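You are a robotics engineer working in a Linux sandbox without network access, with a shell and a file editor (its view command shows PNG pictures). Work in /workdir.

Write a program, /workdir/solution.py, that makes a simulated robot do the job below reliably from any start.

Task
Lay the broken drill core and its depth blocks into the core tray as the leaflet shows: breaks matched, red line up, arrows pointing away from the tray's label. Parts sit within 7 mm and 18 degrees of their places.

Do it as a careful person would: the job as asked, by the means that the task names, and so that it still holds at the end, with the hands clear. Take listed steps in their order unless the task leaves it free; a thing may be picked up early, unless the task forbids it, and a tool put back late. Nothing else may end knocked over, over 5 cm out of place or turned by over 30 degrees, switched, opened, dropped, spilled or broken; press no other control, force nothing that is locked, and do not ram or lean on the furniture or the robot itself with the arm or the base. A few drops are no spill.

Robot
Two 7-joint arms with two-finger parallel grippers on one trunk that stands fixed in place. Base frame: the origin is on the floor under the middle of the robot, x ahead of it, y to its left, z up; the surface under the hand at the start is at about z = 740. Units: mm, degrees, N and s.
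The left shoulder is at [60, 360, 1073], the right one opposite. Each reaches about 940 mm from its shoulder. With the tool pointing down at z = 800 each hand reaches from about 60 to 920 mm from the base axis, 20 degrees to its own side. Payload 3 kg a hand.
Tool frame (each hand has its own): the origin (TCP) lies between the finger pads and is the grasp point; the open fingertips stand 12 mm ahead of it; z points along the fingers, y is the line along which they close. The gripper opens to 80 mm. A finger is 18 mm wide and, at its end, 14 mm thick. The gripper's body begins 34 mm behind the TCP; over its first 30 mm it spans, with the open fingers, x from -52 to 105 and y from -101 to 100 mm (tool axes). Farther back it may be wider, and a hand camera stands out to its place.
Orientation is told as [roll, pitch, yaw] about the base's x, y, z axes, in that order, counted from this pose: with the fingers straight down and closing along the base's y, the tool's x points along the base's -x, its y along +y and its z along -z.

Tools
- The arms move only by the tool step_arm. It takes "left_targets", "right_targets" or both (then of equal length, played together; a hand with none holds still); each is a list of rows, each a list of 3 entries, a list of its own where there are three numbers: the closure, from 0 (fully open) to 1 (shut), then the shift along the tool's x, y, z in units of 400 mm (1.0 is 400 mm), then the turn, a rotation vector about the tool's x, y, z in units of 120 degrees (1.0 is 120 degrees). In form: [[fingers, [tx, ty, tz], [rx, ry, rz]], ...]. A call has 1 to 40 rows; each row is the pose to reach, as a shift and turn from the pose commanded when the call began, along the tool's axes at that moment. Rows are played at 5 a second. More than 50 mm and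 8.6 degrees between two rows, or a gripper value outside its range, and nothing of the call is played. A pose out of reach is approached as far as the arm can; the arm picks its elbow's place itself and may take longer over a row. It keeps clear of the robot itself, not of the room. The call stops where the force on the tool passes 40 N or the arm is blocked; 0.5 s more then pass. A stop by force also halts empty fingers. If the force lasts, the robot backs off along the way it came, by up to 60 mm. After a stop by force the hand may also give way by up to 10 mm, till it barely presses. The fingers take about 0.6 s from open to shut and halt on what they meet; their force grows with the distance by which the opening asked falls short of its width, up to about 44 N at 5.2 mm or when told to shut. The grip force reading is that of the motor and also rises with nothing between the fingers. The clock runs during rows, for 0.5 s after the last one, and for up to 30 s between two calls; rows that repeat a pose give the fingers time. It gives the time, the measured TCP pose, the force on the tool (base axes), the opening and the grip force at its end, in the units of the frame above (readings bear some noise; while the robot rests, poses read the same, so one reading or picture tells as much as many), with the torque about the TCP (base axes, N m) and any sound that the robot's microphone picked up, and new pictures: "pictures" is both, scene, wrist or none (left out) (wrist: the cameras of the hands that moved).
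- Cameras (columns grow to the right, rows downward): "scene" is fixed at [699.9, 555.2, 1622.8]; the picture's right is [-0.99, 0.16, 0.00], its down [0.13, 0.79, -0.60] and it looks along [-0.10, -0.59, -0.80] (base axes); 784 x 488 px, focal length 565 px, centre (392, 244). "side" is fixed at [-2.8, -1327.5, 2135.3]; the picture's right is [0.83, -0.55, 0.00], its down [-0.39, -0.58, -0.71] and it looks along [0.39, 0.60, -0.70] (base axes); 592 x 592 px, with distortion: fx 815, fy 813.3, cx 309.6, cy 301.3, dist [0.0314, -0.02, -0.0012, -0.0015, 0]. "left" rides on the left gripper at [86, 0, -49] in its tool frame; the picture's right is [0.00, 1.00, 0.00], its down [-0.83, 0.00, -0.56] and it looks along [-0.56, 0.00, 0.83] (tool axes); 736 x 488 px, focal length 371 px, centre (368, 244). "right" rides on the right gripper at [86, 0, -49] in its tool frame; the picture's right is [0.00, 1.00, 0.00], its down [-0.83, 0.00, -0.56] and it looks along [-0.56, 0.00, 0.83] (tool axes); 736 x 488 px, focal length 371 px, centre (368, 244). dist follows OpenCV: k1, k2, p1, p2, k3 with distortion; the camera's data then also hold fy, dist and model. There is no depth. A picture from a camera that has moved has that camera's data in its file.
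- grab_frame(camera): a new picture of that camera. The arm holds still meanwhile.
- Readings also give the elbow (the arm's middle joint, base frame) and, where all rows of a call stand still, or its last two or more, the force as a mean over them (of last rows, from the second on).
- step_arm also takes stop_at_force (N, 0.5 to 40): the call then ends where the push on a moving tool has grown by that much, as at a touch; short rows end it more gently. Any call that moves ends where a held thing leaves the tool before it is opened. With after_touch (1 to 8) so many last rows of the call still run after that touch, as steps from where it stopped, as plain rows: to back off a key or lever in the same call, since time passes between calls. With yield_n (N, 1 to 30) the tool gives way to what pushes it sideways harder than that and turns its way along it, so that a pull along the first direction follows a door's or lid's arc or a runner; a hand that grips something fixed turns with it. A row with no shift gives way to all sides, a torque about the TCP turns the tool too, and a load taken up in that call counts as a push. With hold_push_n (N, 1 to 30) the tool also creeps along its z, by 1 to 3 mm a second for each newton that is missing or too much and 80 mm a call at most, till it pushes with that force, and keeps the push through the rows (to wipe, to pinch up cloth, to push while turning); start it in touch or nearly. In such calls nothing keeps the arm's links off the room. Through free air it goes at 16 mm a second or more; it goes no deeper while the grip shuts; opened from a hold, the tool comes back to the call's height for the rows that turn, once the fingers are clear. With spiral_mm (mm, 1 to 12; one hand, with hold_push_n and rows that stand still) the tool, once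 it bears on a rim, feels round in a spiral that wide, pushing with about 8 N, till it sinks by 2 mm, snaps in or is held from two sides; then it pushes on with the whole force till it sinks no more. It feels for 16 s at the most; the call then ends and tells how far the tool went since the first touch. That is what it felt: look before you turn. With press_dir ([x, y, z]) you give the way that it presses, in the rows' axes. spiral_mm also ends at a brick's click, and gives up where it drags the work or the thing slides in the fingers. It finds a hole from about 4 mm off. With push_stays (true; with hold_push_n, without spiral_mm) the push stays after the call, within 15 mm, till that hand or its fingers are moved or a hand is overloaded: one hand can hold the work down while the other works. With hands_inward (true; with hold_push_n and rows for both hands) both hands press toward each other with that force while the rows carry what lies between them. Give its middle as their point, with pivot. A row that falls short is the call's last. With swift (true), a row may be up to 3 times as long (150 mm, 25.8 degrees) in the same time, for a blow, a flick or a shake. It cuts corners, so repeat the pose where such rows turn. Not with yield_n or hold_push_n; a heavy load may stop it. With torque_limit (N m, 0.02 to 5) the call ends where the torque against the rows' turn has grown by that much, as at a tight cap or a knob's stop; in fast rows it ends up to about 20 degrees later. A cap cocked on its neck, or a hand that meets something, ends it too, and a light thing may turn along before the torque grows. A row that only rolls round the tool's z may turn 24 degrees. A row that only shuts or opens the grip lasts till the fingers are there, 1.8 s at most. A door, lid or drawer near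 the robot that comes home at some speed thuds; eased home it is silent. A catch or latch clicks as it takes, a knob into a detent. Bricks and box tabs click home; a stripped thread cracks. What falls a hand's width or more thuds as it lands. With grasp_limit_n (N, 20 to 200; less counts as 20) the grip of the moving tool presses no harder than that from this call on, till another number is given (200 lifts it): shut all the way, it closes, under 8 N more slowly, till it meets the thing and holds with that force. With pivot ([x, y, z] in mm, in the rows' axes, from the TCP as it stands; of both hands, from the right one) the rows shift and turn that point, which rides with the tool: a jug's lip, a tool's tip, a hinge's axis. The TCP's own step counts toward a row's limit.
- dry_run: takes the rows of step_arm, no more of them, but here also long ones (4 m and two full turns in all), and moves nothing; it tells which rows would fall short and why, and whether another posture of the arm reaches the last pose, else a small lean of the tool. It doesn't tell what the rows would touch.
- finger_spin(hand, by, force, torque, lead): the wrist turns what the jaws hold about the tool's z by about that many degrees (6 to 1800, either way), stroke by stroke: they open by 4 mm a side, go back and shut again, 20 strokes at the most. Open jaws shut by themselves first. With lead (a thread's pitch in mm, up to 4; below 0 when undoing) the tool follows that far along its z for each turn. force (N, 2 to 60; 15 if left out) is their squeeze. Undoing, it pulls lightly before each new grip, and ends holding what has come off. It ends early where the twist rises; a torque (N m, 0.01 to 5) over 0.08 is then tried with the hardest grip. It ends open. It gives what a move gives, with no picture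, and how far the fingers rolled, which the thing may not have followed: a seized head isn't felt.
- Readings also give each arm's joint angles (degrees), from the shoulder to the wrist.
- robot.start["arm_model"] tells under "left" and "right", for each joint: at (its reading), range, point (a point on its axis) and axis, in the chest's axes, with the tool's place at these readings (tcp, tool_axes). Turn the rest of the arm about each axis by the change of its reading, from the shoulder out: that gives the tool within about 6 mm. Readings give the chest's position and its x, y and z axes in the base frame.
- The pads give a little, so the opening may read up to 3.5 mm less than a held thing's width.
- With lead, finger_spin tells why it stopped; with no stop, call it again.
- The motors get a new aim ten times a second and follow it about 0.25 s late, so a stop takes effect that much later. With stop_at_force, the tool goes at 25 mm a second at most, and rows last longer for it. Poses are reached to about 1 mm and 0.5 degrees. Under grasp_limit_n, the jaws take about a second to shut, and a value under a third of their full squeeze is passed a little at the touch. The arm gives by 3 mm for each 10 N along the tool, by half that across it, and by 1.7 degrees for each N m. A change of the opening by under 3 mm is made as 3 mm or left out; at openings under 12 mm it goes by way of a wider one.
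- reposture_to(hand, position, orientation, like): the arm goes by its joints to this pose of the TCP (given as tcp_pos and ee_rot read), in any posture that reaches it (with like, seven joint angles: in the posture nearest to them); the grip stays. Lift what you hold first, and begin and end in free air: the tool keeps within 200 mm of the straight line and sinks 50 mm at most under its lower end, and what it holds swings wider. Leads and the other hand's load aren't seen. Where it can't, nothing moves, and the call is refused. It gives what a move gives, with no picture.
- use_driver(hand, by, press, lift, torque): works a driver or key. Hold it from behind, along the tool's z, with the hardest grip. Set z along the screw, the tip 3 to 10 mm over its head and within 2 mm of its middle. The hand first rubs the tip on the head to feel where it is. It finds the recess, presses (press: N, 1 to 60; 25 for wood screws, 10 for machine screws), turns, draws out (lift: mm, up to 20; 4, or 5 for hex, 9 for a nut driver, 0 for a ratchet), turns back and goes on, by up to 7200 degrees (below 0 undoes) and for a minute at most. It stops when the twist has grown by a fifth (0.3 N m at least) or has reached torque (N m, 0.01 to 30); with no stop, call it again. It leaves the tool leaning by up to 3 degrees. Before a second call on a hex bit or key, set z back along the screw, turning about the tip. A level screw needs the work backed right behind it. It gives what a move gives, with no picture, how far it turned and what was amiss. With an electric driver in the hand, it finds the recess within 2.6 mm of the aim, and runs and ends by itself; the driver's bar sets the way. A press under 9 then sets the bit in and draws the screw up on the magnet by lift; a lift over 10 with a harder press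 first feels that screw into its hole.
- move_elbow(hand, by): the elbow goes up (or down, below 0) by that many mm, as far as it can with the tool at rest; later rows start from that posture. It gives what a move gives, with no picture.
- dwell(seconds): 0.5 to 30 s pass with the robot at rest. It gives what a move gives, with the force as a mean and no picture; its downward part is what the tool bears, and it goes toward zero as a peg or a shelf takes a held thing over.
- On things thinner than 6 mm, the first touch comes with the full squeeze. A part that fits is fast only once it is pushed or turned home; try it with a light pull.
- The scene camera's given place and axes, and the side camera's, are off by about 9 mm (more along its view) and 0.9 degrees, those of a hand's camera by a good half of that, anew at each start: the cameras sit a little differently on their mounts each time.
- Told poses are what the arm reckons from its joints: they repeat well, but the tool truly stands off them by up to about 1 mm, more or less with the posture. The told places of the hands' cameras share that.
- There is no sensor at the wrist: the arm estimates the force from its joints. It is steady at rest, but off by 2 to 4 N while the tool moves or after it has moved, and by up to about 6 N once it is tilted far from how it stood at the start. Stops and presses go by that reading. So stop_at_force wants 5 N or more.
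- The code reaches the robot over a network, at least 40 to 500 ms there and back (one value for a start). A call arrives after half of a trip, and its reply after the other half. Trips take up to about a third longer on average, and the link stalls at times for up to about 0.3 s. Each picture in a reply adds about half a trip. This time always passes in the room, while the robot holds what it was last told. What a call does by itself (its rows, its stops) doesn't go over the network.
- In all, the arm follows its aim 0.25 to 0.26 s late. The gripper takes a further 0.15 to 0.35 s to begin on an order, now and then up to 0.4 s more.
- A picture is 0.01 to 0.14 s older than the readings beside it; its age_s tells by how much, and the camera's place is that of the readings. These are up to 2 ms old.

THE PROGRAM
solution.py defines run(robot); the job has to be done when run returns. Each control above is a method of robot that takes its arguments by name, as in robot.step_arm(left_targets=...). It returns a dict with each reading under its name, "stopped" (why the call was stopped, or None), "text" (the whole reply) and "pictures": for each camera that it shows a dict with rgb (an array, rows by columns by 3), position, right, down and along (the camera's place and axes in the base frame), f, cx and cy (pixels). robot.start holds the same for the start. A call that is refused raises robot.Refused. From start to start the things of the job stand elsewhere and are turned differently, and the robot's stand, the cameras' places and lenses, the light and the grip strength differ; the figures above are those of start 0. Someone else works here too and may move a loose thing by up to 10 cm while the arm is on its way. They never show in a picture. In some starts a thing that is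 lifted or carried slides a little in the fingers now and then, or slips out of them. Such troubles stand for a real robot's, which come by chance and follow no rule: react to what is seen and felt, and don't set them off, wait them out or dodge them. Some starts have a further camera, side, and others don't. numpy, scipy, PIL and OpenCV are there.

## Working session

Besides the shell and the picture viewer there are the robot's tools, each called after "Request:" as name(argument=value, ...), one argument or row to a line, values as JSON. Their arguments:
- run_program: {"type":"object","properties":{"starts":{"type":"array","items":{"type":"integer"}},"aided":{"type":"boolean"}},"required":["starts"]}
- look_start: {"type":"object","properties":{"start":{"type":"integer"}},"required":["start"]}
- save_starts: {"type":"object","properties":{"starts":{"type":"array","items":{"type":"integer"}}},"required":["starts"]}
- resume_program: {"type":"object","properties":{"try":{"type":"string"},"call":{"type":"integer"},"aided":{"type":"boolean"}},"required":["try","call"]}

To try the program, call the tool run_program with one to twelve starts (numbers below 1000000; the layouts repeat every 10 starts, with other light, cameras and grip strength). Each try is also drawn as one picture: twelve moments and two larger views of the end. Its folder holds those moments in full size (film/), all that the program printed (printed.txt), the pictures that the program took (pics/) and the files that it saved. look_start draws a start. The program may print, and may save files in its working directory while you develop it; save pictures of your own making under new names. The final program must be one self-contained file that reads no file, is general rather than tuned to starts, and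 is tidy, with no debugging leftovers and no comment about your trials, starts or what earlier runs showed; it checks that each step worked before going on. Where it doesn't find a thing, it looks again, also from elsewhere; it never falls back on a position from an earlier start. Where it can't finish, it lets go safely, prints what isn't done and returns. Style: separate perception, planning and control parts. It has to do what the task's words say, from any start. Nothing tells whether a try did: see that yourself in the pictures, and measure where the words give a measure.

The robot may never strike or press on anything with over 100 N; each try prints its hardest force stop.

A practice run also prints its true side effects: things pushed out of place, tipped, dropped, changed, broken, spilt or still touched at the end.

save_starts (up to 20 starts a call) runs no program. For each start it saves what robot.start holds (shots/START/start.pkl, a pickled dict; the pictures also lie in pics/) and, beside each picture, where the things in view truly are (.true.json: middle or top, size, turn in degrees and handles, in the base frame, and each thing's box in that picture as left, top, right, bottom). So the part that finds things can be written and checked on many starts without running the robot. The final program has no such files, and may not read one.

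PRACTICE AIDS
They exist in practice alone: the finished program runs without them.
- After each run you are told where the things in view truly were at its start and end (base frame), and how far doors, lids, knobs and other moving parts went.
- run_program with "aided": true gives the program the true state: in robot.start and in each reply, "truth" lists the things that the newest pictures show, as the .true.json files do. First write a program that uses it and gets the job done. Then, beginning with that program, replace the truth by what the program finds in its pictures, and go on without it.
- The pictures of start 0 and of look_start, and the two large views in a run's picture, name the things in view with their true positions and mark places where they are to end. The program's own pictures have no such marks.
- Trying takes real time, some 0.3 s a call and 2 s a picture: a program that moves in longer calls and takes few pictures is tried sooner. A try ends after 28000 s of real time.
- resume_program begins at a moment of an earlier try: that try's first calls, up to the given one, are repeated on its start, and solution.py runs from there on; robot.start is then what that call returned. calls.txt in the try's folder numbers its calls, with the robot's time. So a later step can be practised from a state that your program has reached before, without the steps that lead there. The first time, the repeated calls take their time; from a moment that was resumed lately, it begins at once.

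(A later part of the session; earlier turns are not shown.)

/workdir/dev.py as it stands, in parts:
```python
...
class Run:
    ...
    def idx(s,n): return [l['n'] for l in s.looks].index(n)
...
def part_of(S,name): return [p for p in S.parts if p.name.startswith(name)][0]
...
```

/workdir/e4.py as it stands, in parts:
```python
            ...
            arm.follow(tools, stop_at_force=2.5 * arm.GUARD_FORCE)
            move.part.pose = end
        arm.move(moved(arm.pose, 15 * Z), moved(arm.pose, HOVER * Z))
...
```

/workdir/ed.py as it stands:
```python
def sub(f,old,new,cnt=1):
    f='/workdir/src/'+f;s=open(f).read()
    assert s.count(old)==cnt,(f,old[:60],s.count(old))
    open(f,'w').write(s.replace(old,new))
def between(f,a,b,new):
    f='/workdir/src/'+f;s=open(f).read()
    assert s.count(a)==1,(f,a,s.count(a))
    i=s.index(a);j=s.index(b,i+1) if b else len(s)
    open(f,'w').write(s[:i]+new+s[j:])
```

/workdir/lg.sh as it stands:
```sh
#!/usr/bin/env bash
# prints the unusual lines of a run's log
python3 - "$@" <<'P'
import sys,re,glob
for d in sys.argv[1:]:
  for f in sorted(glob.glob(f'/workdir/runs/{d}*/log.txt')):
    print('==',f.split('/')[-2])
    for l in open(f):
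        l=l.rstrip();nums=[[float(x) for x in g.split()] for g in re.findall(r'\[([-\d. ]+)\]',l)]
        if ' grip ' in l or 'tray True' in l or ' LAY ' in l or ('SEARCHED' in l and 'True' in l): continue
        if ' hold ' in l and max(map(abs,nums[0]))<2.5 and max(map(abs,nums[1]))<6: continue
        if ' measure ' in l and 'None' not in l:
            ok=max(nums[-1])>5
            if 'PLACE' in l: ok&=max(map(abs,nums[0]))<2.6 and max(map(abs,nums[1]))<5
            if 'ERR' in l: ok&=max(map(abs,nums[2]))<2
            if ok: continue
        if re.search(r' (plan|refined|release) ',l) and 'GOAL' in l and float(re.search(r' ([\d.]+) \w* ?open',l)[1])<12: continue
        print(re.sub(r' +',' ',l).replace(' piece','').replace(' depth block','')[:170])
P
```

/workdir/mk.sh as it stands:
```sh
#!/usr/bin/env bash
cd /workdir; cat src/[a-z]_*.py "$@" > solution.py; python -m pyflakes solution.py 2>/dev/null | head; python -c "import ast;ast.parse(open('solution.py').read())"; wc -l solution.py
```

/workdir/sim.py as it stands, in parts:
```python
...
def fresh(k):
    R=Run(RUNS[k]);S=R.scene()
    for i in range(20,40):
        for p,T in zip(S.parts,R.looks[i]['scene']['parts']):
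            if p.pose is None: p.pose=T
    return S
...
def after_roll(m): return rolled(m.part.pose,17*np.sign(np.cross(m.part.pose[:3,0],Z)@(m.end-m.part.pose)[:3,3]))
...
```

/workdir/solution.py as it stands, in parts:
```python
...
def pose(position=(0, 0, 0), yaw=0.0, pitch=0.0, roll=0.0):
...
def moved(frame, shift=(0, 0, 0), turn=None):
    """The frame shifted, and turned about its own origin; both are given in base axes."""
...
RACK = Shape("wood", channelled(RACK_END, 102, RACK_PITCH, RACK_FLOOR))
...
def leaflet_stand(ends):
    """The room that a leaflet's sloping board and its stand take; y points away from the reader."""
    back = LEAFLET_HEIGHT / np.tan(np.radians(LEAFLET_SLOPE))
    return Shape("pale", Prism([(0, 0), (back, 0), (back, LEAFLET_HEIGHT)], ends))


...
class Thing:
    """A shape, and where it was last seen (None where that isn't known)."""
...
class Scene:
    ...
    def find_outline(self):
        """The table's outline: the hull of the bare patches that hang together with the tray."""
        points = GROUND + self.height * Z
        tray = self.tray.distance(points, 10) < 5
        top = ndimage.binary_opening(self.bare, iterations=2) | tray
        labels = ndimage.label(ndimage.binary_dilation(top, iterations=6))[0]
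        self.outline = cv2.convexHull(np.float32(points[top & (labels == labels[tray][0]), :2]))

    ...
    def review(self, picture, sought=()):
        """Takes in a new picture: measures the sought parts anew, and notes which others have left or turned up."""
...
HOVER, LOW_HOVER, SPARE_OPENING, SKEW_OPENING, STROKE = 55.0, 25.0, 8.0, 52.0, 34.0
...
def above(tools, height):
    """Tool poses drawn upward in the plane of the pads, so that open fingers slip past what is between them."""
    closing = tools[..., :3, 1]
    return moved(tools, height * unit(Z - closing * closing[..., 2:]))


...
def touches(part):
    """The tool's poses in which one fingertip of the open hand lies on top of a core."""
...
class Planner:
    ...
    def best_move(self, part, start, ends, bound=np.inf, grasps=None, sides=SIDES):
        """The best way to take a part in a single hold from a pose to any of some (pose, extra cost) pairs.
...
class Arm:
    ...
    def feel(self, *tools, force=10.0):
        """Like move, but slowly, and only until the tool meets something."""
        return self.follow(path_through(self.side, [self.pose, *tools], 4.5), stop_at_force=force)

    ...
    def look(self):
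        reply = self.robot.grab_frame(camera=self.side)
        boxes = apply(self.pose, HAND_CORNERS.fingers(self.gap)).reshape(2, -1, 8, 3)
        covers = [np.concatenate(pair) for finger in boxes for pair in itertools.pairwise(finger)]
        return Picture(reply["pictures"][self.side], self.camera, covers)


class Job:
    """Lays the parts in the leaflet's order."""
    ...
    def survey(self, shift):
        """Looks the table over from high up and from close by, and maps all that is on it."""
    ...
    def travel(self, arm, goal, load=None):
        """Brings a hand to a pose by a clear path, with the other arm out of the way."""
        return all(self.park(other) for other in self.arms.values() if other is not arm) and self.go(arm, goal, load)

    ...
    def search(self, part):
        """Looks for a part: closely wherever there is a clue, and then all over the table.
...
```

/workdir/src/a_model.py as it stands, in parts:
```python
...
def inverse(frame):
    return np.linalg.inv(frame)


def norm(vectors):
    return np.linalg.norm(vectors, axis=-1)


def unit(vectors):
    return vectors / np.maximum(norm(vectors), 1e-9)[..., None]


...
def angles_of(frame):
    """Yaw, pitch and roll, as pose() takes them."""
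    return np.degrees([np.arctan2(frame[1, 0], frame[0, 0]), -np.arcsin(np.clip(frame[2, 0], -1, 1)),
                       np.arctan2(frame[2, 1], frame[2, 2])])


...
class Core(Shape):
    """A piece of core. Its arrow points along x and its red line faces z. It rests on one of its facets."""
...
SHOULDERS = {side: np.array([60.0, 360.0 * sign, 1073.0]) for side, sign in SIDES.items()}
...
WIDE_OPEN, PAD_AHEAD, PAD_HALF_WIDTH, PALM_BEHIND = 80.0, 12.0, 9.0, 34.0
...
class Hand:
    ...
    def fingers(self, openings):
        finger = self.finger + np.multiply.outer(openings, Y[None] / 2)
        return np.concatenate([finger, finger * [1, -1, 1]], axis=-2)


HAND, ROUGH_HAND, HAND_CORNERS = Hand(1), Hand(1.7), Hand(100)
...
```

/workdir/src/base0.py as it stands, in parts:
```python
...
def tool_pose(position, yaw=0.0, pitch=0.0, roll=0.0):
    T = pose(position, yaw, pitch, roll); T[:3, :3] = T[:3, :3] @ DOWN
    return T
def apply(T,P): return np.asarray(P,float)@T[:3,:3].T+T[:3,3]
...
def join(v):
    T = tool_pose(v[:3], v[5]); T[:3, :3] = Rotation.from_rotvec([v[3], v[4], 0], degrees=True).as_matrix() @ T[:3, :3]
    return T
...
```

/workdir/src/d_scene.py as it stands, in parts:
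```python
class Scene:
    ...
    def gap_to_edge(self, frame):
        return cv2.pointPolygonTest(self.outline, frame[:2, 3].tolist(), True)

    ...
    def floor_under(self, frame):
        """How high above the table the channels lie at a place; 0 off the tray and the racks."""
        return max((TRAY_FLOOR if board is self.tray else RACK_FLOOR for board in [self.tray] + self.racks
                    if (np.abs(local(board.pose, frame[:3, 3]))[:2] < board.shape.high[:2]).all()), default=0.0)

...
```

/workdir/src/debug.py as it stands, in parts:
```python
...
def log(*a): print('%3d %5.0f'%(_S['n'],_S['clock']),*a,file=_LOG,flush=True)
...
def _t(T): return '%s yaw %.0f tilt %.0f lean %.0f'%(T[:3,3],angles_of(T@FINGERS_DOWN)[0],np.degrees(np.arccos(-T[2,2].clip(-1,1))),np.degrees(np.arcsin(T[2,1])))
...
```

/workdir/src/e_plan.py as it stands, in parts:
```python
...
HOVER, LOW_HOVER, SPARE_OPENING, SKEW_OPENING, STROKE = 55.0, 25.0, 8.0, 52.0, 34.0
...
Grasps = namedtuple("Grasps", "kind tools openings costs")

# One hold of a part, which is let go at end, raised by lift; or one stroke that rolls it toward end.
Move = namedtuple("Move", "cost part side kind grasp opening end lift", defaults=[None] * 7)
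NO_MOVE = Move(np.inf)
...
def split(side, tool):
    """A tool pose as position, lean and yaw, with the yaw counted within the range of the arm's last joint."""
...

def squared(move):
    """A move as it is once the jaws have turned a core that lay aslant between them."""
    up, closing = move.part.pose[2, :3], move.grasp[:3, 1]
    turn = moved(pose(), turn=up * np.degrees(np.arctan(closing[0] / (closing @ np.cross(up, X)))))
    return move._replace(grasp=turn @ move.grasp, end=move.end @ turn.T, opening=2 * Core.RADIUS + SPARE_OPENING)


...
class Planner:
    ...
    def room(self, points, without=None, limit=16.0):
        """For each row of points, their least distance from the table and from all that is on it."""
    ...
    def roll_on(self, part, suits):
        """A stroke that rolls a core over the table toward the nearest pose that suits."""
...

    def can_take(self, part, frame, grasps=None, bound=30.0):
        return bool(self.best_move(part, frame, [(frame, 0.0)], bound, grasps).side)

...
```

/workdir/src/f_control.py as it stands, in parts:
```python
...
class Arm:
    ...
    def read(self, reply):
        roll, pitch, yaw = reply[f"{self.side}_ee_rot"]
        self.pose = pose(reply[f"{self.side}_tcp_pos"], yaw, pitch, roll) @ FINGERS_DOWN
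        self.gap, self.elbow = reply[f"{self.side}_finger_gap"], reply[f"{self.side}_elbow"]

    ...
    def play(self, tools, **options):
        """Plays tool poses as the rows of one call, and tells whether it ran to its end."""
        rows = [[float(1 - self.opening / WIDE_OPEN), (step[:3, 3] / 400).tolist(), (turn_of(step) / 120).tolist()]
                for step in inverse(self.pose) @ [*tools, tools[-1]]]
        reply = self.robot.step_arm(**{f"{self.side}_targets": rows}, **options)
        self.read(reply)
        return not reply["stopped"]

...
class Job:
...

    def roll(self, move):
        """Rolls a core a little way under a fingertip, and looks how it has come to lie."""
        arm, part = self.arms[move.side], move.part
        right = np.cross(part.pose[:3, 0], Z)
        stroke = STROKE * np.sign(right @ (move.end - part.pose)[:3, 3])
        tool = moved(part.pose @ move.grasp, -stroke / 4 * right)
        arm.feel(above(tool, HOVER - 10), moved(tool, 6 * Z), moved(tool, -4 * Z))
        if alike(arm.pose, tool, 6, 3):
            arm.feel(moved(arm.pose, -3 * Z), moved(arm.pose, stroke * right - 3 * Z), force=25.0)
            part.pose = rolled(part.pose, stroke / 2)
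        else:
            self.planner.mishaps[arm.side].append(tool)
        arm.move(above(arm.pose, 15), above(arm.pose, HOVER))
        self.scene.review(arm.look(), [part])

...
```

```bash
cd /workdir && cp -r src src_bak5 && cat > mkres.py <<'E'
"""python mkres.py RUN CALL extra.py -> solution.py that restores the scene of that moment (dev only)"""
from dev import *
import base64
R=Run(sys.argv[1]);i=R.idx(int(sys.argv[2]))
nxt=R.looks[min(i+1,len(R.looks)-1)]['scene']
def plain(o):
    if isinstance(o,np.ndarray): return ('ARR',o.dtype.str,o.shape,o.tobytes())
    if isinstance(o,dict): return {k:plain(v) for k,v in o.items()}
    if isinstance(o,(list,tuple)): return [plain(v) for v in o]
    if isinstance(o,np.generic): return o.item()
    return o
blob=base64.b85encode(zlib.compress(pickle.dumps(plain(dict(survey=R.d['survey'],scene=nxt,cams=R.d['cams']))))).decode()
open('src/restore.py','w').write('''

import base64
def _unplain(o):
    if isinstance(o,tuple): return np.frombuffer(o[3],o[1]).reshape(o[2]).copy()
    if isinstance(o,dict): return {k:_unplain(v) for k,v in o.items()}
    if isinstance(o,list): return [_unplain(v) for v in o]
    return o
def _restore(j,shift):
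    D=_unplain(pickle.loads(zlib.decompress(base64.b85decode(%r))))
    v,d,S=D['survey'],D['scene'],j.scene
    for k,a in j.arms.items(): a.camera.__dict__.update(D['cams'][k])
    S.tray.pose=d['tray'];S.height=v['tray'][2,3];S.racks=[Thing(RACK,r) for r in d['racks']];S.bare=v['bare'].copy();S.clutter=cKDTree(v['obst'])
    if v['leaflet']: S.leaflet=Thing(leaflet_stand(v['leaflet'][0]),v['leaflet'][1])
    for p,T,h in zip(S.parts,d['parts'],d['held']):p.pose=T;p.held=h
    S.find_outline();_S['survey']=v
    return True
Job.survey=_restore
'''%blob)
os.system('./mk.sh src/debug.py src/restore.py '+' '.join(sys.argv[3:]))
E
cat > src/dragtest.py <<'E'

def _test(j):
    j.survey(0);S,P=j.scene,j.planner
    part=[p for p in S.parts if p.name.startswith('short sand')][0]
    for press in (1.5,3):
        way=-part.pose[:3,0]
        move=P.best_move(part,part.pose,[(moved(part.pose,20*way),0)],np.inf,touches(part))
        arm=j.arms[move.side];arm.opening=move.opening
        j.travel(arm,above(part.pose@move.grasp,HOVER));S.review(arm.look(),[part])
        tool=part.pose@move.grasp
        F=lambda t:log(t,_t(arm.pose),'F',np.array(_S['last'][arm.side+'_wrist_force']))
        F('hover')
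        arm.feel(above(tool, HOVER - 10), moved(tool, 6 * Z), moved(tool, -4 * Z));F('touch');log('aim',_t(tool))
        arm.feel(moved(arm.pose,-press*Z),moved(arm.pose,20*way-press*Z),force=25.0);F('dragged')
        arm.move(above(arm.pose, 15), above(arm.pose, HOVER))
        part.pose=moved(part.pose,10*way)
        S.review(arm.look(),[part]);j.search(part)
Job.run=_test
E
python mkres.py 025_start70 135 src/dragtest.py
```

```text
2008 solution.py
```

Request:
resume_program(
  try="025_start70",
  call=135,
)

```text
start 70: the program crashed; ended at 316 s after 5 calls; force stops 0; side effects: none; picture: runs/026_start70/film.png
truly, at the start (base frame, mm): yellow depth block middle [546.0, -277.0, 760.0], turned -91.0 degrees; short laterite piece middle [527.0, -506.0, 758.0], turned -99.0 degrees; long laterite piece middle [551.0, 123.0, 758.0], turned -102.0 degrees; short sandstone piece middle [874.0, 223.0, 758.0], turned 43.0 degrees; long sandstone piece middle [707.0, -614.0, 766.0], turned -91.0 degrees; green depth block middle [561.0, -435.0, 760.0], turned -51.0 degrees; long marl piece middle [632.0, 121.0, 766.0], turned -90.0 degrees; short marl piece middle [906.0, -617.0, 758.0], turned -39.0 degrees; long limestone piece middle [639.0, -619.0, 766.0], turned 89.0 degrees; short limestone piece middle [648.0, 250.0, 758.0], turned 63.0 degrees; red depth block middle [553.0, -97.0, 760.0], turned 167.0 degrees; short basalt piece middle [708.0, -491.0, 766.0], turned -91.0 degrees; long basalt piece middle [700.0, 6.0, 766.0], turned -90.0 degrees; short granite piece middle [897.0, 88.0, 758.0], turned 178.0 degrees; long granite piece middle [567.0, -618.0, 758.0], turned -57.0 degrees; white depth block middle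 [564.0, -161.0, 760.0], turned 83.0 degrees
truly, at the end (base frame, mm): yellow depth block middle [774.0, -117.0, 765.0], turned 90.0 degrees; short laterite piece middle [773.0, -161.0, 763.0], turned -91.0 degrees; long laterite piece middle [773.0, -229.0, 763.0], turned -90.0 degrees; short sandstone piece middle [941.0, 248.0, 758.0], turned 49.0 degrees; long sandstone piece middle [707.0, -614.0, 766.0], turned -91.0 degrees; green depth block middle [561.0, -435.0, 760.0], turned -51.0 degrees; long marl piece middle [632.0, 121.0, 766.0], turned -90.0 degrees; short marl piece middle [906.0, -617.0, 758.0], turned -39.0 degrees; long limestone piece middle [639.0, -619.0, 766.0], turned 89.0 degrees; short limestone piece middle [648.0, 250.0, 758.0], turned 63.0 degrees; red depth block middle [553.0, -97.0, 760.0], turned 167.0 degrees; short basalt piece middle [708.0, -491.0, 766.0], turned -91.0 degrees; long basalt piece middle [700.0, 6.0, 766.0], turned -90.0 degrees; short granite piece middle [897.0, 88.0, 758.0], turned 178.0 degrees; long granite piece middle [567.0, -618.0, 758.0], turned -57.0 degrees; white depth block middle [564.0, -161.0, 760.0], turned 83.0 degrees
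Not done: the short sandstone piece is not at its place in the tray.
Not done: the long sandstone piece is not at its place in the tray.
Not done: the green depth block is not at its place in the tray.
Not done: the long marl piece is not at its place in the tray.
Not done: the short marl piece is not at its place in the tray.
Not done: the long limestone piece is not at its place in the tray.
Not done: the short limestone piece is not at its place in the tray.
Not done: the red depth block is not at its place in the tray.
Not done: the short basalt piece is not at its place in the tray.
Not done: the long basalt piece is not at its place in the tray.
Not done: the short granite piece is not at its place in the tray.
Not done: the long granite piece is not at its place in the tray.
Not done: the white depth block is not at its place in the tray.
Traceback (most recent call last):
  File "solution.py", line 1967, in run
    try: _run(_Robot(robot))
         ~~~~^^^^^^^^^^^^^^^
  File "solution.py", line 1891, in run
    job.run()
    ~~~~~~~^^
  File "solution.py", line 2002, in _test
    F('hover')
    ~^^^^^^^^^
  File "solution.py", line 2001, in <lambda>
    F=lambda t:log(t,_t(arm.pose),'F',np.array(_S['last'][arm.side+'_wrist_force']))
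                                               ~~~~~~~~~~^^^^^^^^^^^^^^^^^^^^^^^^^
KeyError: 'left_wrist_force'
```

```bash
cd /workdir && sed -i "/F('hover')/d" src/dragtest.py && cat >> src/dragtest.py <<'E'
Job.undone=lambda j:[]
E
python mkres.py 025_start70 135 src/dragtest.py
```

```text
2008 solution.py
```

Request:
resume_program(
  try="025_start70",
  call=135,
)

```text
start 70: the program ran to its end; ended at 341 s after 20 calls; force stops 0; side effects: none; picture: runs/027_start70/film.png
truly, at the start (base frame, mm): yellow depth block middle [546.0, -277.0, 760.0], turned -91.0 degrees; short laterite piece middle [527.0, -506.0, 758.0], turned -99.0 degrees; long laterite piece middle [551.0, 123.0, 758.0], turned -102.0 degrees; short sandstone piece middle [874.0, 223.0, 758.0], turned 43.0 degrees; long sandstone piece middle [707.0, -614.0, 766.0], turned -91.0 degrees; green depth block middle [561.0, -435.0, 760.0], turned -51.0 degrees; long marl piece middle [632.0, 121.0, 766.0], turned -90.0 degrees; short marl piece middle [906.0, -617.0, 758.0], turned -39.0 degrees; long limestone piece middle [639.0, -619.0, 766.0], turned 89.0 degrees; short limestone piece middle [648.0, 250.0, 758.0], turned 63.0 degrees; red depth block middle [553.0, -97.0, 760.0], turned 167.0 degrees; short basalt piece middle [708.0, -491.0, 766.0], turned -91.0 degrees; long basalt piece middle [700.0, 6.0, 766.0], turned -90.0 degrees; short granite piece middle [897.0, 88.0, 758.0], turned 178.0 degrees; long granite piece middle [567.0, -618.0, 758.0], turned -57.0 degrees; white depth block middle [564.0, -161.0, 760.0], turned 83.0 degrees
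truly, at the end (base frame, mm): yellow depth block middle [774.0, -117.0, 765.0], turned 90.0 degrees; short laterite piece middle [773.0, -161.0, 763.0], turned -91.0 degrees; long laterite piece middle [773.0, -229.0, 763.0], turned -90.0 degrees; short sandstone piece middle [920.0, 223.0, 758.0], turned 48.0 degrees; long sandstone piece middle [707.0, -614.0, 766.0], turned -91.0 degrees; green depth block middle [561.0, -435.0, 760.0], turned -51.0 degrees; long marl piece middle [632.0, 121.0, 766.0], turned -90.0 degrees; short marl piece middle [906.0, -617.0, 758.0], turned -39.0 degrees; long limestone piece middle [639.0, -619.0, 766.0], turned 89.0 degrees; short limestone piece middle [648.0, 250.0, 758.0], turned 63.0 degrees; red depth block middle [553.0, -97.0, 760.0], turned 167.0 degrees; short basalt piece middle [708.0, -491.0, 766.0], turned -91.0 degrees; long basalt piece middle [700.0, 6.0, 766.0], turned -90.0 degrees; short granite piece middle [897.0, 88.0, 758.0], turned 178.0 degrees; long granite piece middle [567.0, -618.0, 758.0], turned -57.0 degrees; white depth block middle [564.0, -161.0, 760.0], turned 83.0 degrees
```

```bash
cd /workdir && cat runs/027_start70/log.txt | cut -c1-200
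```

```text
  2   307    measure short sandstone piece [939.4 247.1 757.9][ 49.   -0.  -90.3]  scores [8.2 9.1 9.1]
  4   313    short left [894.7 252.3 777.9] yaw -95 tilt 27 lean 18 aim [893.3 253.4 773.4] yaw -95 tilt 27 lean 18
  4   313 touch [894.7 252.3 777.9] yaw -95 tilt 27 lean 18 F [-0.9 -0.3  5.5]
  4   313 aim [893.3 253.4 777.4] yaw -95 tilt 27 lean 18
  6   317 dragged [881.6 238.2 777.6] yaw -94 tilt 27 lean 19 F [1.5 2.3 6.4]
  8   320    short left [863.3 241.8 824.2] yaw -95 tilt 27 lean 18 aim [864.4 241.5 829.7] yaw -94 tilt 27 lean 19
  9   320    measure short sandstone piece [928.7 234.2 757.9][ 48.1   0.  -90.9]  scores [3.2 8.7 8.7]
  9   320   SEARCHED short sandstone piece True
 11   322    measure short sandstone piece [928.7 233.9 757.9][ 48.6  -0.  -90.4]  scores [9.1 9.1 9.1]
 13   328    short left [889.7 245.5 777.8] yaw -95 tilt 27 lean 18 aim [888.1 246.4 773.6] yaw -95 tilt 27 lean 18
 13   328 touch [889.7 245.5 777.8] yaw -95 tilt 27 lean 18 F [-1.4 -0.9  4.7]
 13   328 aim [888.1 246.4 777.6] yaw -95 tilt 27 lean 18
 15   331 dragged [877.9 232.  777.2] yaw -94 tilt 27 lean 19 F [3.1 2.6 7.5]
 17   334    short left [858.5 234.5 823. ] yaw -95 tilt 27 lean 18 aim [860.5 235.5 829.2] yaw -94 tilt 27 lean 19
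 18   334    measure short sandstone piece [919.3 221.3 757.9][ 48.3  -0.  -90.6]  scores [8.6 9.1 9.1]
 18   334   SEARCHED short sandstone piece True
 20   341 END real 28s cpu 3s 185 MB worst seen [640.1 178.6] true tilt -1
```

```bash
cd /workdir && cat sim.py t31.py; grep -n "rolled\|roll_on\|touches\|\.roll(" src/*.py sim.py; ./lg.sh 019_start33 | head -12
```

```text
# offline planner simulator: tumbled parts
from dev import *
RUNS=['014_start10','016_start21','014_start12','016_start23','012_start4','016_start25','015_start16','015_start17','015_start18','016_start9']
def fresh(k):
    R=Run(RUNS[k]);S=R.scene()
    for i in range(20,40):
        for p,T in zip(S.parts,R.looks[i]['scene']['parts']):
            if p.pose is None: p.pose=T
    return S
def settle(S,p,T):
    if S.misfit(p,T)[0]<1: return T
    r=p.shape.rests_near(T)[0];yaw=angles_of(T@inverse(r))[0]
    return pose((T[0,3],T[1,3],S.height+S.floor_under(T)),yaw)@r
def after_roll(m): return rolled(m.part.pose,17*np.sign(np.cross(m.part.pose[:3,0],Z)@(m.end-m.part.pose)[:3,3]))
def play(S,p,verbose=False,n=9):
    P=Planner(S);out=[];t=time.time()
    for k in range(n):
        m=P.next_move(p)
        if not m.side: out.append('NONE');break
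        m.part.pose=after_roll(m) if m.kind is touches else settle(S,m.part,m.end)
        if m.kind is touches: out.append('roll')
        out.append('%s%s%.0f%s'%('' if m.part is p else '*',m.side[0].upper() if m.kind is skew_grasps else m.side[0],m.cost,'' if S.misfit(m.part)[0]<1 else '(%.0f,%.0f t%.0f)'%(*m.part.pose[:2,3],tilt_of(m.part.pose))))
        if S.misfit(p)[0]<1: break
    return S.misfit(p)[0]<1,' '.join(out),time.time()-t
if __name__=='__main__':
    rng=np.random.default_rng(int(sys.argv[1]));kind=sys.argv[2];bad=0
    for k in range(10):
      for rep in range(int(sys.argv[3])):
        S=fresh(k);idx=[i for i,p in enumerate(S.parts) if isinstance(p.shape,Block)==(kind!='core')]
        i=rng.choice(idx);p=S.parts[i]
        for q in S.parts[:i]: q.pose=S.places(q)[0]
        a,b=p.pose[:3,3],S.places(p)[0][:3,3]
        if kind=='core': att=p.shape.rests[rng.integers(20)] if rng.random()<.6 else pose((0,0,p.shape.length/2),0,90,rng.uniform(0,360))
        else: att=p.shape.rests[rng.choice([1,2,3,2,3,4,5,6])]
        for _ in range(300):
            c=a+(b-a)*rng.random()+rng.normal(0,25,3);c[2]=S.height
            T=pose(c,rng.uniform(0,360))@att
            if kind=='table' and S.floor_under(T): continue
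            T=S.let_down(p.shape,T,T[:3,3]+300*Z)
            if S.gap_to_edge(T)>15 and S.gap_to_things(p,apply(T,p.shape.skin),5)>(-1.6 if S.floor_under(T) else 1): break
        p.pose=T;ok,s,dt=play(S,p);bad+=not ok
        print(k,p.name[:12],T[:3,3].round(),angles_of(T).round(),'OK' if ok else 'FAIL',s,'%.0fs'%dt,flush=True)
    print('bad',bad)
# normal flow of all layouts, with routes
from sim import *
for k in map(int,sys.argv[1:]):
    S=fresh(k);P=Planner(S);print('layout',k);tt=time.time();rt=0;ex=[]
    for p in S.parts:
        out=[]
        for n in range(8):
            m=P.next_move(p)
            if not m.side: out.append('NONE');break
            q=m.part;T=q.pose@m.grasp;home=tool_pose(np.multiply(HOME_PLACE,(1,SIDES[m.side],1)))
            r1=P.route(m.side,home,above(T,55),m.opening) is not None;r2=True
            if m.kind is not touches:
                keep,q.pose=q.pose,None;t=time.time();load=apply(inverse(m.grasp),q.shape.skin)
                path=P.route(m.side,moved(T,P.hover_at(keep)*Z),moved(m.end@m.grasp,P.hover_at(m.end)*Z),36,load);r2=path is not None;rt=max(rt,time.time()-t)
                if r2: ex.append((len(path),sum(S.gap_to_edge(t)<110 for t in path),P.room(apply(path,load)).min(),P.arm_room(m.side,path).min(),np.isinf(posture_costs(m.side,path)).sum()))
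                q.pose=settle(S,q,m.end)
            else: q.pose=after_roll(m);print(split(m.side,T),UPPER_ARM+FOREARM-norm(arm_joints(m.side,T[None])[0]-SHOULDERS[m.side]),P.arm_room(m.side,T[None],q))
            out.append('%s%s%s%.0f%s%s'%('' if q is p else '*','' if m.kind is not touches else 'roll-',m.side[0].upper() if m.kind is skew_grasps else m.side[0],m.cost,'' if S.misfit(q)[0]<1 else '(%.0f,%.0f y%.0f t%.0f)'%(*q.pose[:2,3],angles_of(q.pose)[0],tilt_of(q.pose)),'' if r1 and r2 else ' ROUTE%s%s'%(r1,r2)))
            if S.misfit(p)[0]<1: break
        if len(out)>1 or 'N' in out[0] or 'RO' in out[0] or m.cost>10: print('  ',p.name,*out)
        p.pose=S.places(p)[0]
    ex=np.array(ex);print('   %.0fs route max %.1fs; steps %d strip %d; min room %s; unreachable %s'%(time.time()-tt,rt,ex[:,0].sum(),ex[:,1].sum(),np.sort(ex[:,2:4],0)[:3].T.round().tolist(),ex[:,4][ex[:,4]>0]),flush=True)
src/a_model.py:137:        sides = np.roll(self.profile, -1, axis=0) - self.profile
src/dragtest.py:7:        move=P.best_move(part,part.pose,[(moved(part.pose,20*way),0)],np.inf,touches(part))
src/e_plan.py:143:def touches(part):
src/e_plan.py:154:    return Grasps(touches, tools, np.full(len(tools), WIDE_OPEN), np.array(costs))
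src/e_plan.py:157:def rolled(frame, distance):
src/e_plan.py:158:    """A core's pose once it has rolled along the table, toward its right if the distance is above 0."""
src/e_plan.py:331:    def roll_on(self, part, suits):
src/e_plan.py:337:            ends = np.array([rolled(part.pose, sign * count * STROKE / 2) for count in range(1, 7)])
src/e_plan.py:343:                                      best.cost, touches(part))
src/e_plan.py:362:                yield self.roll_on(part, lambda end: tilt_of(end) < 30 and self.can_take(part, end, bound=3.0))
src/e_plan.py:369:            yield self.roll_on(part, lambda end: self.can_take(part, end))
src/f_control.py:206:                if move.kind is touches:
src/f_control.py:207:                    self.roll(move)
src/f_control.py:239:            part.pose = rolled(part.pose, stroke / 2)
src/test1.py:23:        P=pose([*TT[n]['centre'][:2],758],180);pick(P,g,46);put(S@pose(roll=lean),g,42);show(n,f'rolled {lean}')
src/test1.py:27:        P=pose([*TT[n]['centre'][:2],758],-174);pick(P@pose(roll=-lean),g,44);put(S@pose(roll=lean),g,42);show(n,f'rolled {2*lean}')
sim.py:14:def after_roll(m): return rolled(m.part.pose,17*np.sign(np.cross(m.part.pose[:3,0],Z)@(m.end-m.part.pose)[:3,3]))
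sim.py:20:        m.part.pose=after_roll(m) if m.kind is touches else settle(S,m.part,m.end)
sim.py:21:        if m.kind is touches: out.append('roll')
== 019_start33
 53 87 survey True [ 766.9 -156.9 741.6][-90.1 -0. 0. ] 2 racks, leaflet [ -0.2 107.8 -0. ] missing ['short sandstone', 'short marl', 'red', 'white'] 549s
 56 123 FOUND short sandstone [636.8 -11.3 759.6][-107.1 -0. 0.5] ERR [1.3 2.9 1.6] -0
 56 123 FOUND white [594.5 -96.6 761.6][133.4 -0. -0. ] ERR [1.5 3.4 1.5] -1
 58 132 FOUND short marl [ 819.4 -538.1 767.6][-90.1 0. -0.7] ERR [1.4 2.7 1.6] -0
 60 136 FOUND red [ 624. -283.3 761.6][163.8 -0. -0. ] ERR [2. 2.7 1.5] -0
 62 141 measure yellow [ 586.5 -170.9 761.6][167. -0. -0.] ERR [-1.5 3.1 1.5] -0 scores [2.1 8.9 9.7]
 67 154 hold [ 1.1 -0.6 -6.5][-1.5 0.7 -1. ] ERR [-3.4 -0.3 -0.3] -1 tilt 2
 67 154 tray False [ 766.9 -156.9 741.6][-90.1 -0. 0. ]
 73 163 measure yellow PLACE [ 1.9 -3.4 2. ][-0.8 0. -0. ] ERR [-1.3 -0.5 3.5] -2 scores [6.6 6.5 8.7]
 76 166 measure yellow PLACE [ 2. -4.1 1. ][ 0.6 0. -0. ] ERR [-2. -0.6 2.5] -1 scores [ 7.7 7.7 11.3]
 81 175 hold [ 0.8 -0.5 -2.8][-1.4 1. 0.8] ERR [-3.7 -0.9 -0.6] -1 tilt 1Traceback (most recent call last):
  File "<stdin>", line 15, in <module>
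BrokenPipeError: [Errno 32] Broken pipe
```

```bash
cd /workdir && cat src/d_scene.py; cat ed.py
```

```text
class Scene:
    """What is known of the table and of the things on it."""
    DOUBTFUL, FAIR, SURE, BEYOND_DOUBT, LIKELIER = 0.22, 0.35, 0.5, 0.8, 1.12

    def __init__(self):
        self.parts = [Part(name, shape, pose((x, y, TRAY_FLOOR - shape.low[2])))
                      for y, row in LEAFLET for name, x, shape in row]
        self.tray, self.racks = Thing(TRAY), []
        self.height = TABLE_HEIGHT
        self.bare, self.outline = np.zeros(GROUND.shape[:2], bool), None
        self.leaflet, self.clutter = None, cKDTree(np.empty((0, 3)))

    def boards(self):
        return [] if self.tray.pose is None else [self.tray, Thing(LABEL, self.tray.pose)] + self.racks

    def known_parts(self, without=None):
        return [part for part in self.parts if part.pose is not None and part is not without]

    def parts_shown(self, picture, spot, radius):
        """The parts around a spot that a picture shows whole."""
        return [part for part in self.known_parts()
                if norm(part.pose[:3, 3] - spot) < radius and picture.shows(apply(part.pose, part.shape.corners)).all()]

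    def things(self, without=None):
        return self.boards() + self.known_parts(without)

    def solids(self, without=None):
        return self.things(without) + ([self.leaflet] if self.leaflet else [])

    def places(self, part):
        return [self.tray.pose @ part.place @ turn for turn in part.shape.symmetries]

    def misfit(self, part, frame=None):
        """How far a part is, or would be at some pose, off its place, in mm and in degrees."""
        frame = part.pose if frame is None else frame
        if frame is None:
            return np.inf, np.inf
        steps = inverse(np.array(self.places(part))) @ frame
        return norm(steps[0, :3, 3]), norm(turn_of(steps)).min()

    def find_tray(self, pictures):
        """Finds the tray roughly, and its label's end by the colour."""
        label = grid(np.arange(-182, -164, 3), np.arange(-60, 61, 10), [5]).reshape(-1, 3)
        pale = [picture.share("pale") for picture in pictures]
        self.tray.pose = max(next(board_guesses(pictures, TRAY, self.height), [])[::2], default=None,
                             key=lambda guess: seen_share(pictures, pale, apply(guess, label)).mean())
        return self.tray.pose is not None

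    def calibrate(self, pictures, cameras):
        """Fits the tray's pose and the cameras' mounts together; at first without the channels, which look alike."""
        found = Fit(self.tray.pose, 0.0, 0)
        for _ in range(3):
            for shape, reaches in ((PLAIN_TRAY, (40, 30, 22, 16, 12)), (TRAY, (8, 6, 5, 3, 2, 1, 1))):
                found = fit(pictures, shape, moved(found.pose, (TABLE_HEIGHT - found.pose[2, 3]) * Z), (), reaches,
                            (20, 20, 4, 0.05, 0.05, 5), cameras=cameras)
            if found.score > self.BEYOND_DOUBT:
                break
        self.tray.pose, self.height = found.pose, found.pose[2, 3]
        return found.score > 0.7

    def fit_board(self, pictures, shape, guess):
        views = sorted(pictures, key=lambda picture: -picture.shows(apply(guess, shape.corners)).sum())[:4]
        return fit(views, shape, guess, self.known_parts(), (7, 5, 3, 2, 1.5), (10, 10, 0.3, 0.05, 0.05, 4))

    def measure_tray(self, picture):
        """Refines the tray's pose from close by."""
        found = fit([picture], TRAY, self.tray.pose, self.known_parts(), (4, 2, 1, 1), (0.5, 2, 0.1, 0.02, 0.02, 0.3))
        if found.score > self.FAIR:
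            self.tray.pose = moved(found.pose, (self.height - found.pose[2, 3]) * Z)

    def find_racks(self, pictures):
        fits = [max((self.fit_board(pictures, RACK, guess) for guess in guesses[:2]), key=score_of)
                for guesses in board_guesses(pictures, RACK, self.height)]
        self.racks = [Thing(RACK, found.pose) for found in fits if found.score > 0.25]

    def find_clutter(self, triples, pictures):
        """Maps all else that stands up from the table as a cloud of points, with the room under it taken as solid."""
        def unexplained(points):
            points = points[(points[:, 2] > self.height + 25) & ~vacant(pictures, points)]
            for thing in self.solids():
                points = points[thing.distance(points, 30) > 25]
            return points

        known = [apply(thing.pose, thing.shape.corners) for thing in self.solids()]
        cloud = unexplained(np.concatenate([stereo_points(*order, known) for first, middle, last in triples
                                            for order in ((first, last, middle), (middle, last, first))]))
        cloud = thinned(cloud[cKDTree(cloud).query_ball_point(cloud, 10, return_length=True) >= 10], 4)
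        beneath = thinned(np.concatenate([cloud - drop * Z for drop in range(8, 400, 8)]), 8)
        self.clutter = cKDTree(np.concatenate([cloud, unexplained(beneath)]))

    def note_bare_table(self, picture):
        points = GROUND + self.height * Z
        steep = unit(picture.eye - points)[..., 2] > 0.5
        self.bare |= steep & (sample(picture.open * picture.share("table"), picture.project(points)) > 0.7)

    def find_outline(self):
        """The table's outline: the hull of the bare patches that hang together with the tray."""
        points = GROUND + self.height * Z
        tray = self.tray.distance(points, 10) < 5
        top = ndimage.binary_opening(self.bare, iterations=2) | tray
        labels = ndimage.label(ndimage.binary_dilation(top, iterations=6))[0]
        self.outline = cv2.convexHull(np.float32(points[top & (labels == labels[tray][0]), :2]))

    def gap_to_edge(self, frame):
        return cv2.pointPolygonTest(self.outline, frame[:2, 3].tolist(), True)

    def over_table(self, frame):
        rows, columns = np.abs(GROUND[:, 0, 0] - frame[0, 3]) < 22, np.abs(GROUND[0, :, 1] - frame[1, 3]) < 22
        foot = np.array([[*frame[:2, 3], self.height]])
        return self.bare[rows][:, columns].any() or any(board.distance(foot, 60)[0] < 60 for board in self.boards())

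    def floor_under(self, frame):
        """How high above the table the channels lie at a place; 0 off the tray and the racks."""
        return max((TRAY_FLOOR if board is self.tray else RACK_FLOOR for board in [self.tray] + self.racks
                    if (np.abs(local(board.pose, frame[:3, 3]))[:2] < board.shape.high[:2]).all()), default=0.0)

    def gap_to_things(self, part, points, limit):
        return min(thing.distance(points, limit).min() for thing in self.solids(part))

    def plausible(self, pictures, part, frame):
        """Whether a pose puts a part on the table, in no other thing's room and nowhere seen to be empty."""
        body = apply(frame, 0.6 * part.shape.skin)
        return (self.over_table(frame) and 0 < body[:, 2].min() - self.height < 60
                and self.gap_to_things(part, body, 1) > 0
                and all(seen_through(picture, part.shape, frame) < 0.3 for picture in pictures))

    def let_down(self, shape, frame, eye):
        """A level pose, slid along the line of sight until the shape bears on the table, a rack or the tray."""
        ray, floor = (eye - frame[:3, 3]) / (eye[2] - frame[2, 3]), self.height + self.floor_under(frame)
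        skin = apply(frame, shape.skin)
        shifts = (floor - apply(frame, shape.corners)[:, 2].min() + np.arange(16)[:, None]) * ray
        depths = -np.min([board.distance(skin + shifts[:, None], 1) for board in self.boards()], axis=(0, 2))
        return moved(frame, shifts[np.argmax(depths < 1.5)])

    def fit_lying(self, views, part, frame):
        """Fits a part near a pose, given that it lies level."""
        rest, rolls = part.shape.rests_near(frame)[0], isinstance(part.shape, Core)
        yaw, _, roll = angles_of(frame @ inverse(rest))
        level = pose(frame[:3, 3], yaw, 0, roll * rolls) @ moved(rest, -rest[:3, 3])
        found = fit_part(views, part.shape, self.let_down(part.shape, level, views[0].eye), self.things(part),
                         slack=(8, 8, 0.05, 15 if rolls else 0.2, 0.2, 15), axes=pose(yaw=yaw))
        return found._replace(score=found.score * self.LIKELIER)

    def weighed(self, views, part, found):
        """A fit with its score weighed by how usual its pose is, and by whether the part's print confirms it."""
        frame = found.pose
        if isinstance(part.shape, Core):
            oddness = mark_hidden(views, frame) + abs(frame[2, 0])
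        else:
            oddness = 2 * ((frame[2, 2] < 0.95) - max(print_seen(view, part.shape, frame) for view in views))
        oddness -= 2 * np.less(self.misfit(part, frame), (5, 12)).all()
        return found._replace(score=found.score / self.LIKELIER ** oddness)

    def best_fit(self, pictures, views, part, guesses):
        """The best plausible fit of a part to some of the pictures, from any of some rough poses.

        Where a part has room to lie level, it is unlikely to hang above that in much the same attitude.
        """
        fits, size = [], norm(part.shape.high)
        for guess in guesses:
            free = fit_part(views, part.shape, guess, self.things(part))
            if free.score > 0.1:
                lying = self.fit_lying(views, part, free.pose)
                rise = free.pose[2, 3] - lying.pose[2, 3]
                if rise < 3 and alike(free.pose, lying.pose, 15, np.degrees(7 / size)):
                    free = free._replace(pose=lying.pose)
                elif alike(free.pose, lying.pose, 60, np.degrees(max(rise, 7) / size)):
                    afloat = self.gap_to_things(part, apply(lying.pose, part.shape.skin), 1) > -4
                    free = free._replace(score=free.score / self.LIKELIER ** (4 * afloat))
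                fits += [lying, free]
        return max((self.weighed(views, part, found) for found in fits if self.plausible(pictures, part, found.pose)),
                   key=score_of, default=NO_FIT)

    def sighting(self, pictures, part, spot):
        """The best fit of a part to the patch of colour at a spot."""
        def best_of(attitudes):
            return self.best_fit(pictures, views, part, rough_poses(views, part.shape, spot, attitudes))

        found, views = NO_FIT, None
        for _ in range(2):
            spot = np.r_[spot[:2], self.height + 20]
            if views != (views := best_views(pictures, part.shape, spot)):
                found = best_of(part.shape.outlines)
                if found.score < self.BEYOND_DOUBT and self.gap_to_things(part, spot[None], 35) < 35:
                    found = max(found, best_of(part.shape.leanings), key=score_of)
            if found.score > self.DOUBTFUL:
                spot = found.pose[:3, 3]
        return found

    def find_parts(self, pictures):
        """Looks for all parts that have no known pose. Doubtful sightings are kept as clues."""
        missing = [part for part in self.parts if part.pose is None and not part.held]
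        sightings = [(self.sighting(pictures, part, spot), part) for part in missing
                     for spot in spots_like(pictures, part.shape, self.height) if self.over_table(pose(spot))]
        for found, part in sorted(sightings, key=lambda pair: -pair[0].score):
            if part.pose is None and found.score > self.DOUBTFUL and self.plausible([], part, found.pose):
                if found.score > self.SURE:
                    part.pose = found.pose
                    self.clutter = cKDTree(self.clutter.data[part.distance(self.clutter.data, 30) > 25])
                elif not any(alike(clue, found.pose, 30, 180) for clue in part.clues):
                    part.clues.append(found.pose)

    def measure(self, picture, part):
        """Fits a part anew near its known pose, or notes that it isn't there."""
        views = [picture]
        found = max(self.weighed(views, part, self.fit_lying(views, part, part.pose)),
                    self.best_fit(views, views, part, [part.pose]), key=score_of)
        if found.score < self.BEYOND_DOUBT:
            found = max(found, self.sighting(views, part, part.pose[:3, 3]), key=score_of)
        frames = found.pose @ np.array(part.shape.symmetries)
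        frame = frames[norm(turn_of(inverse(part.pose) @ frames)).argmin()]
        if found.score > (self.DOUBTFUL if alike(frame, part.pose, 4, 8) else self.FAIR):
            part.pose = frame
        else:
            part.lose()

    def review(self, picture, sought=()):
        """Takes in a new picture: measures the sought parts anew, and notes which others have left or turned up."""
        self.note_bare_table(picture)
        for part in self.known_parts():
            if part not in sought and seen_through(picture, part.shape, part.pose) > 0.4:
                part.lose()
        for part in sought:
            self.measure(picture, part)
        self.find_parts([picture])

    def measure_grasp(self, picture, part, tool, grasp):
        """The tool's pose in the frame of the part that it holds, as the picture shows it."""
        slack = (4, 0.4, 4, 6 if isinstance(part.shape, Core) else 1, 8, 1)
        best = Fit(tool @ inverse(grasp), self.FAIR, 0)
        for x, z, pitch in [(0, 0, 0)] + list(itertools.product((0, -10, 10), (4,), (0, -15, 15))):
            guess = tool @ pose((x, 0, z), 0, pitch) @ inverse(grasp)
            best = max(best, fit([picture], part.shape, guess, slack=slack, axes=tool), key=score_of)
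            if best.score > 0.7:
                break
        return inverse(best.pose) @ tool
def sub(f,old,new,cnt=1):
    f='/workdir/src/'+f;s=open(f).read()
    assert s.count(old)==cnt,(f,old[:60],s.count(old))
    open(f,'w').write(s.replace(old,new))
def between(f,a,b,new):
    f='/workdir/src/'+f;s=open(f).read()
    assert s.count(a)==1,(f,a,s.count(a))
    i=s.index(a);j=s.index(b,i+1) if b else len(s)
    open(f,'w').write(s[:i]+new+s[j:])
```

```bash
cd /workdir && python - <<'E'
from ed import *
between('e_plan.py','def touches(part):','def squared(move):','''def touches(part):
    """The tool's poses in which one fingertip of the open hand lies on top of a part."""
    tools, costs = [], []
    for yaw, lean, pitch in itertools.product(range(0, 360, 15), (18, 12, -12, -18), range(-40, 41, 10)):
        tool = pose(yaw=yaw, roll=lean) @ tool_pose((0, 0, 0), 0, pitch)
        for finger in np.split(apply(tool, HAND_CORNERS.fingers(WIDE_OPEN)), 2):
            tip = finger[finger[:, 2] < finger[:, 2].min() + 0.1].mean(axis=0)
            for x in (0, 8, -8, 15, -15) if isinstance(part.shape, Core) else [0]:
                tools.append(moved(tool, x * X - tip))
                costs.append((x / 10) ** 2)
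    top = pose((*part.pose[:2, 3], apply(part.pose, part.shape.corners)[:, 2].max()), angles_of(part.pose)[0])
    return Grasps(touches, inverse(part.pose) @ top @ tools, np.full(len(tools), WIDE_OPEN), np.array(costs))


def stroked(part, way):
    """A part's pose once a fingertip on its top has gone some way. It slides along, but a core rolls sideways."""
    right = np.cross(part.pose[:3, 0], Z)
    rolled = way @ right / 2 * isinstance(part.shape, Core)
    return moved(part.pose @ pose(roll=np.degrees(rolled / Core.RADIUS)), way - rolled * right)


''')
between('e_plan.py','    def roll_on(self, part, suits):','    def can_take(','''    def stroke_on(self, part, suits):
        """A stroke that rolls or drags a part over the table toward the nearest pose that suits."""
        best, scene = NO_MOVE, self.scene
        if scene.floor_under(part.pose) or isinstance(part.shape, Core) and abs(part.pose[2, 0]) > 0.05:
            return best
        margin, grasps = min(scene.gap_to_edge(part.pose) - 12, 90), touches(part)
        for way in apply(pose(yaw=angles_of(part.pose)[0]), STROKE * np.array([Y, -Y, X, -X])):
            ends = np.array([stroked(part, count * way) for count in range(1, 7)])
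            free = np.minimum.accumulate(self.room(apply(ends, part.shape.skin) + 4 * Z, part)) > 2
            count = next((i + 1 for i, end in enumerate(ends[free]) if scene.gap_to_edge(end) > margin and suits(end)), 0)
            if count:
                end = moved(part.pose, (way + (ends[0] - part.pose)[:3, 3]) / 2)
                move = self.best_move(part, part.pose, [(end, count * STROKE / 2)], best.cost, grasps)
                best = move if move.side else best
        return best

''')
sub('e_plan.py','self.roll_on(','self.stroke_on(',2)
sub('e_plan.py','or one stroke that rolls it toward end.','or one stroke that takes it toward end.')
sub('f_control.py','self.roll(move)','self.stroke(move)')
between('f_control.py','    def roll(self, move):','        arm.feel(above(tool, HOVER - 10), moved(tool, 6 * Z)','''    def stroke(self, move):
        """Rolls or drags a part a little way under a fingertip, and looks how it has come to lie."""
        arm, part = self.arms[move.side], move.part
        way = STROKE * unit((move.end - part.pose)[:3, 3] * (1, 1, 0))
        end = stroked(part, way)
        tool = moved(part.pose @ move.grasp, ((end - part.pose)[:3, 3] - way) / 2)
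''')
sub('f_control.py','moved(arm.pose, stroke * right - 3 * Z), force=25.0)','moved(arm.pose, way - 3 * Z), force=25.0)')
sub('f_control.py','part.pose = rolled(part.pose, stroke / 2)','part.pose = end')
s=open('sim.py').read()
s=s.replace("def after_roll(m): return rolled(m.part.pose,17*np.sign(np.cross(m.part.pose[:3,0],Z)@(m.end-m.part.pose)[:3,3]))","def after_roll(m): return stroked(m.part,STROKE*unit((m.end-m.part.pose)[:3,3]))")
open('sim.py','w').write(s)
E
cat > t52.py <<'E'
from sim import *
R=Run('025_start70');i=R.idx(135);S=R.scene(i);p=part_of(S,'short sand')
print(play(S,p))
for k in range(10):
    S=fresh(k)
    print(k,[(p.name[:12],p.pose[:2,3].round().tolist(),round(d),S.floor_under(p.pose)) for p in S.parts if (d:=min(norm(p.pose[:3,3]-s) for s in SHOULDERS.values()))>830])
E
python t52.py; grep -n "NO MOVE" -B6 runs/019_start33/log.txt | head -30 | cut -c1-170
```

```text
(np.True_, 'roll l21(917,222 t91) l71(544,-20 t54) l29(544,32 t18) r4', 10.306190013885498)
0 [('short sandst', [871.0, 220.0], 881, 0.0), ('short marl p', [907.0, -619.0], 940, 0.0), ('short granit', [893.0, 87.0], 931, 0.0)]
1 [('long laterit', [903.0, 195.0], 915, 0.0), ('short sandst', [918.0, 296.0], 916, 0.0), ('short basalt', [925.0, -368.0], 921, 0.0)]
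2 [('short sandst', [852.0, 179.0], 871, 0.0), ('short limest', [849.0, 366.0], 849, 0.0)]
3 [('short lateri', [908.0, -544.0], 923, 0.0), ('short marl p', [818.0, -541.0], 838, 8.0), ('short granit', [915.0, 205.0], 924, 0.0)]
4 [('long laterit', [860.0, 275.0], 864, 0.0), ('short marl p', [859.0, -454.0], 864, 0.0), ('long limesto', [865.0, -376.0], 864, 0.0)]
5 [('long laterit', [895.0, 83.0], 935, 0.0), ('short marl p', [891.0, -638.0], 931, 0.0), ('short limest', [901.0, 195.0], 913, 0.0)]
6 [('short lateri', [890.0, -458.0], 893, 0.0)]
7 [('short marl p', [878.0, -533.0], 893, 0.0), ('short limest', [858.0, 327.0], 858, 0.0)]
8 [('long marl pi', [871.0, 283.0], 874, 0.0), ('short marl p', [845.0, -435.0], 849, 0.0)]
9 [('short marl p', [951.0, -345.0], 945, 0.0), ('long basalt ', [920.0, 274.0], 920, 0.0), ('short granit', [847.0, 193.0], 864, 0.0)]
59-119   253   SEARCHED yellow depth block True
60-119   253 LAY short laterite piece [ 909.1 -540.5  759.6][-171.6   -0.    -0.8]
61-119   253   SEARCHED short laterite piece True
62-119   253   plan short laterite piece right 30.7 squar open 44 lift 0.0 REST [ 604.  -184.   759.6][-45.  -0.   0.] 3.9s
63-122   266    measure short laterite piece [ 983.5 -534.3  759.6][-171.3   -0.    -0.6] ERR [-2.7 -0.8  1.6] -0 scores [0.  0.  9.8 9.8 9.8]
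64-122   266   SEARCHED short laterite piece True
65:122   266   plan NO MOVE
66-122   266 INSPECT
67-125   276    tray True [ 767.6 -157.9  741.6][-90.1  -0.    0. ]
68-127   279    tray True [ 766.  -157.1  741.6][-90.1  -0.    0. ]
69-127   279    measure yellow depth block PLACE [0.6 0.3 0. ][ 3. -0.  0.] ERR [0.  2.8 1.5] 2 scores [7.8 7.8 9.7]
70-130   285    measure short laterite piece [1000.9 -530.   759.6][-171.     0.    -1.1] ERR [1.6 1.5 1.6] 0 scores [2.3 2.7 2.7 9.4 9.4 9.4]
71-130   285   SEARCHED short laterite piece True
72:130   285   plan NO MOVE
73-130   285 INSPECT
74-132   289    tray True [ 767.2 -157.7  741.6][-90.1  -0.    0. ]
75-134   292    tray True [ 766.1 -157.   741.6][-90.1  -0.    0. ]
76-134   292    measure yellow depth block PLACE [1.3 0.6 0. ][ 0.3 -0.   0. ] ERR [-0.1  3.6  1.5] -1 scores [ 7.8  8.3 10.4]
77-134   292   SEARCHED short laterite piece True
78:134   292   plan NO MOVE
79-134   292 INSPECT
80-136   297    tray True [ 767.5 -157.6  741.6][-90.1  -0.    0. ]
81-138   300    tray True [ 766.  -157.   741.6][-90.1  -0.    0. ]
82-138   300    measure yellow depth block PLACE [1.2 0.4 0. ][ 0.3 -0.   0. ] ERR [-0.1  3.6  1.5] -1 scores [ 8.6  8.6 10.7]
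83-138   300 LAY short laterite piece [1000.9 -530.   759.6][-171.     0.    -1.1]
84-138   300   SEARCHED short laterite piece True
85:138   300   plan NO MOVE
86-138   300 INSPECT
87-141   306    tray True [ 767.6 -157.9  741.6][-90.1  -0.    0. ]
88-144   310    tray True [ 765.9 -157.   741.6][-90.1  -0.    0. ]
```

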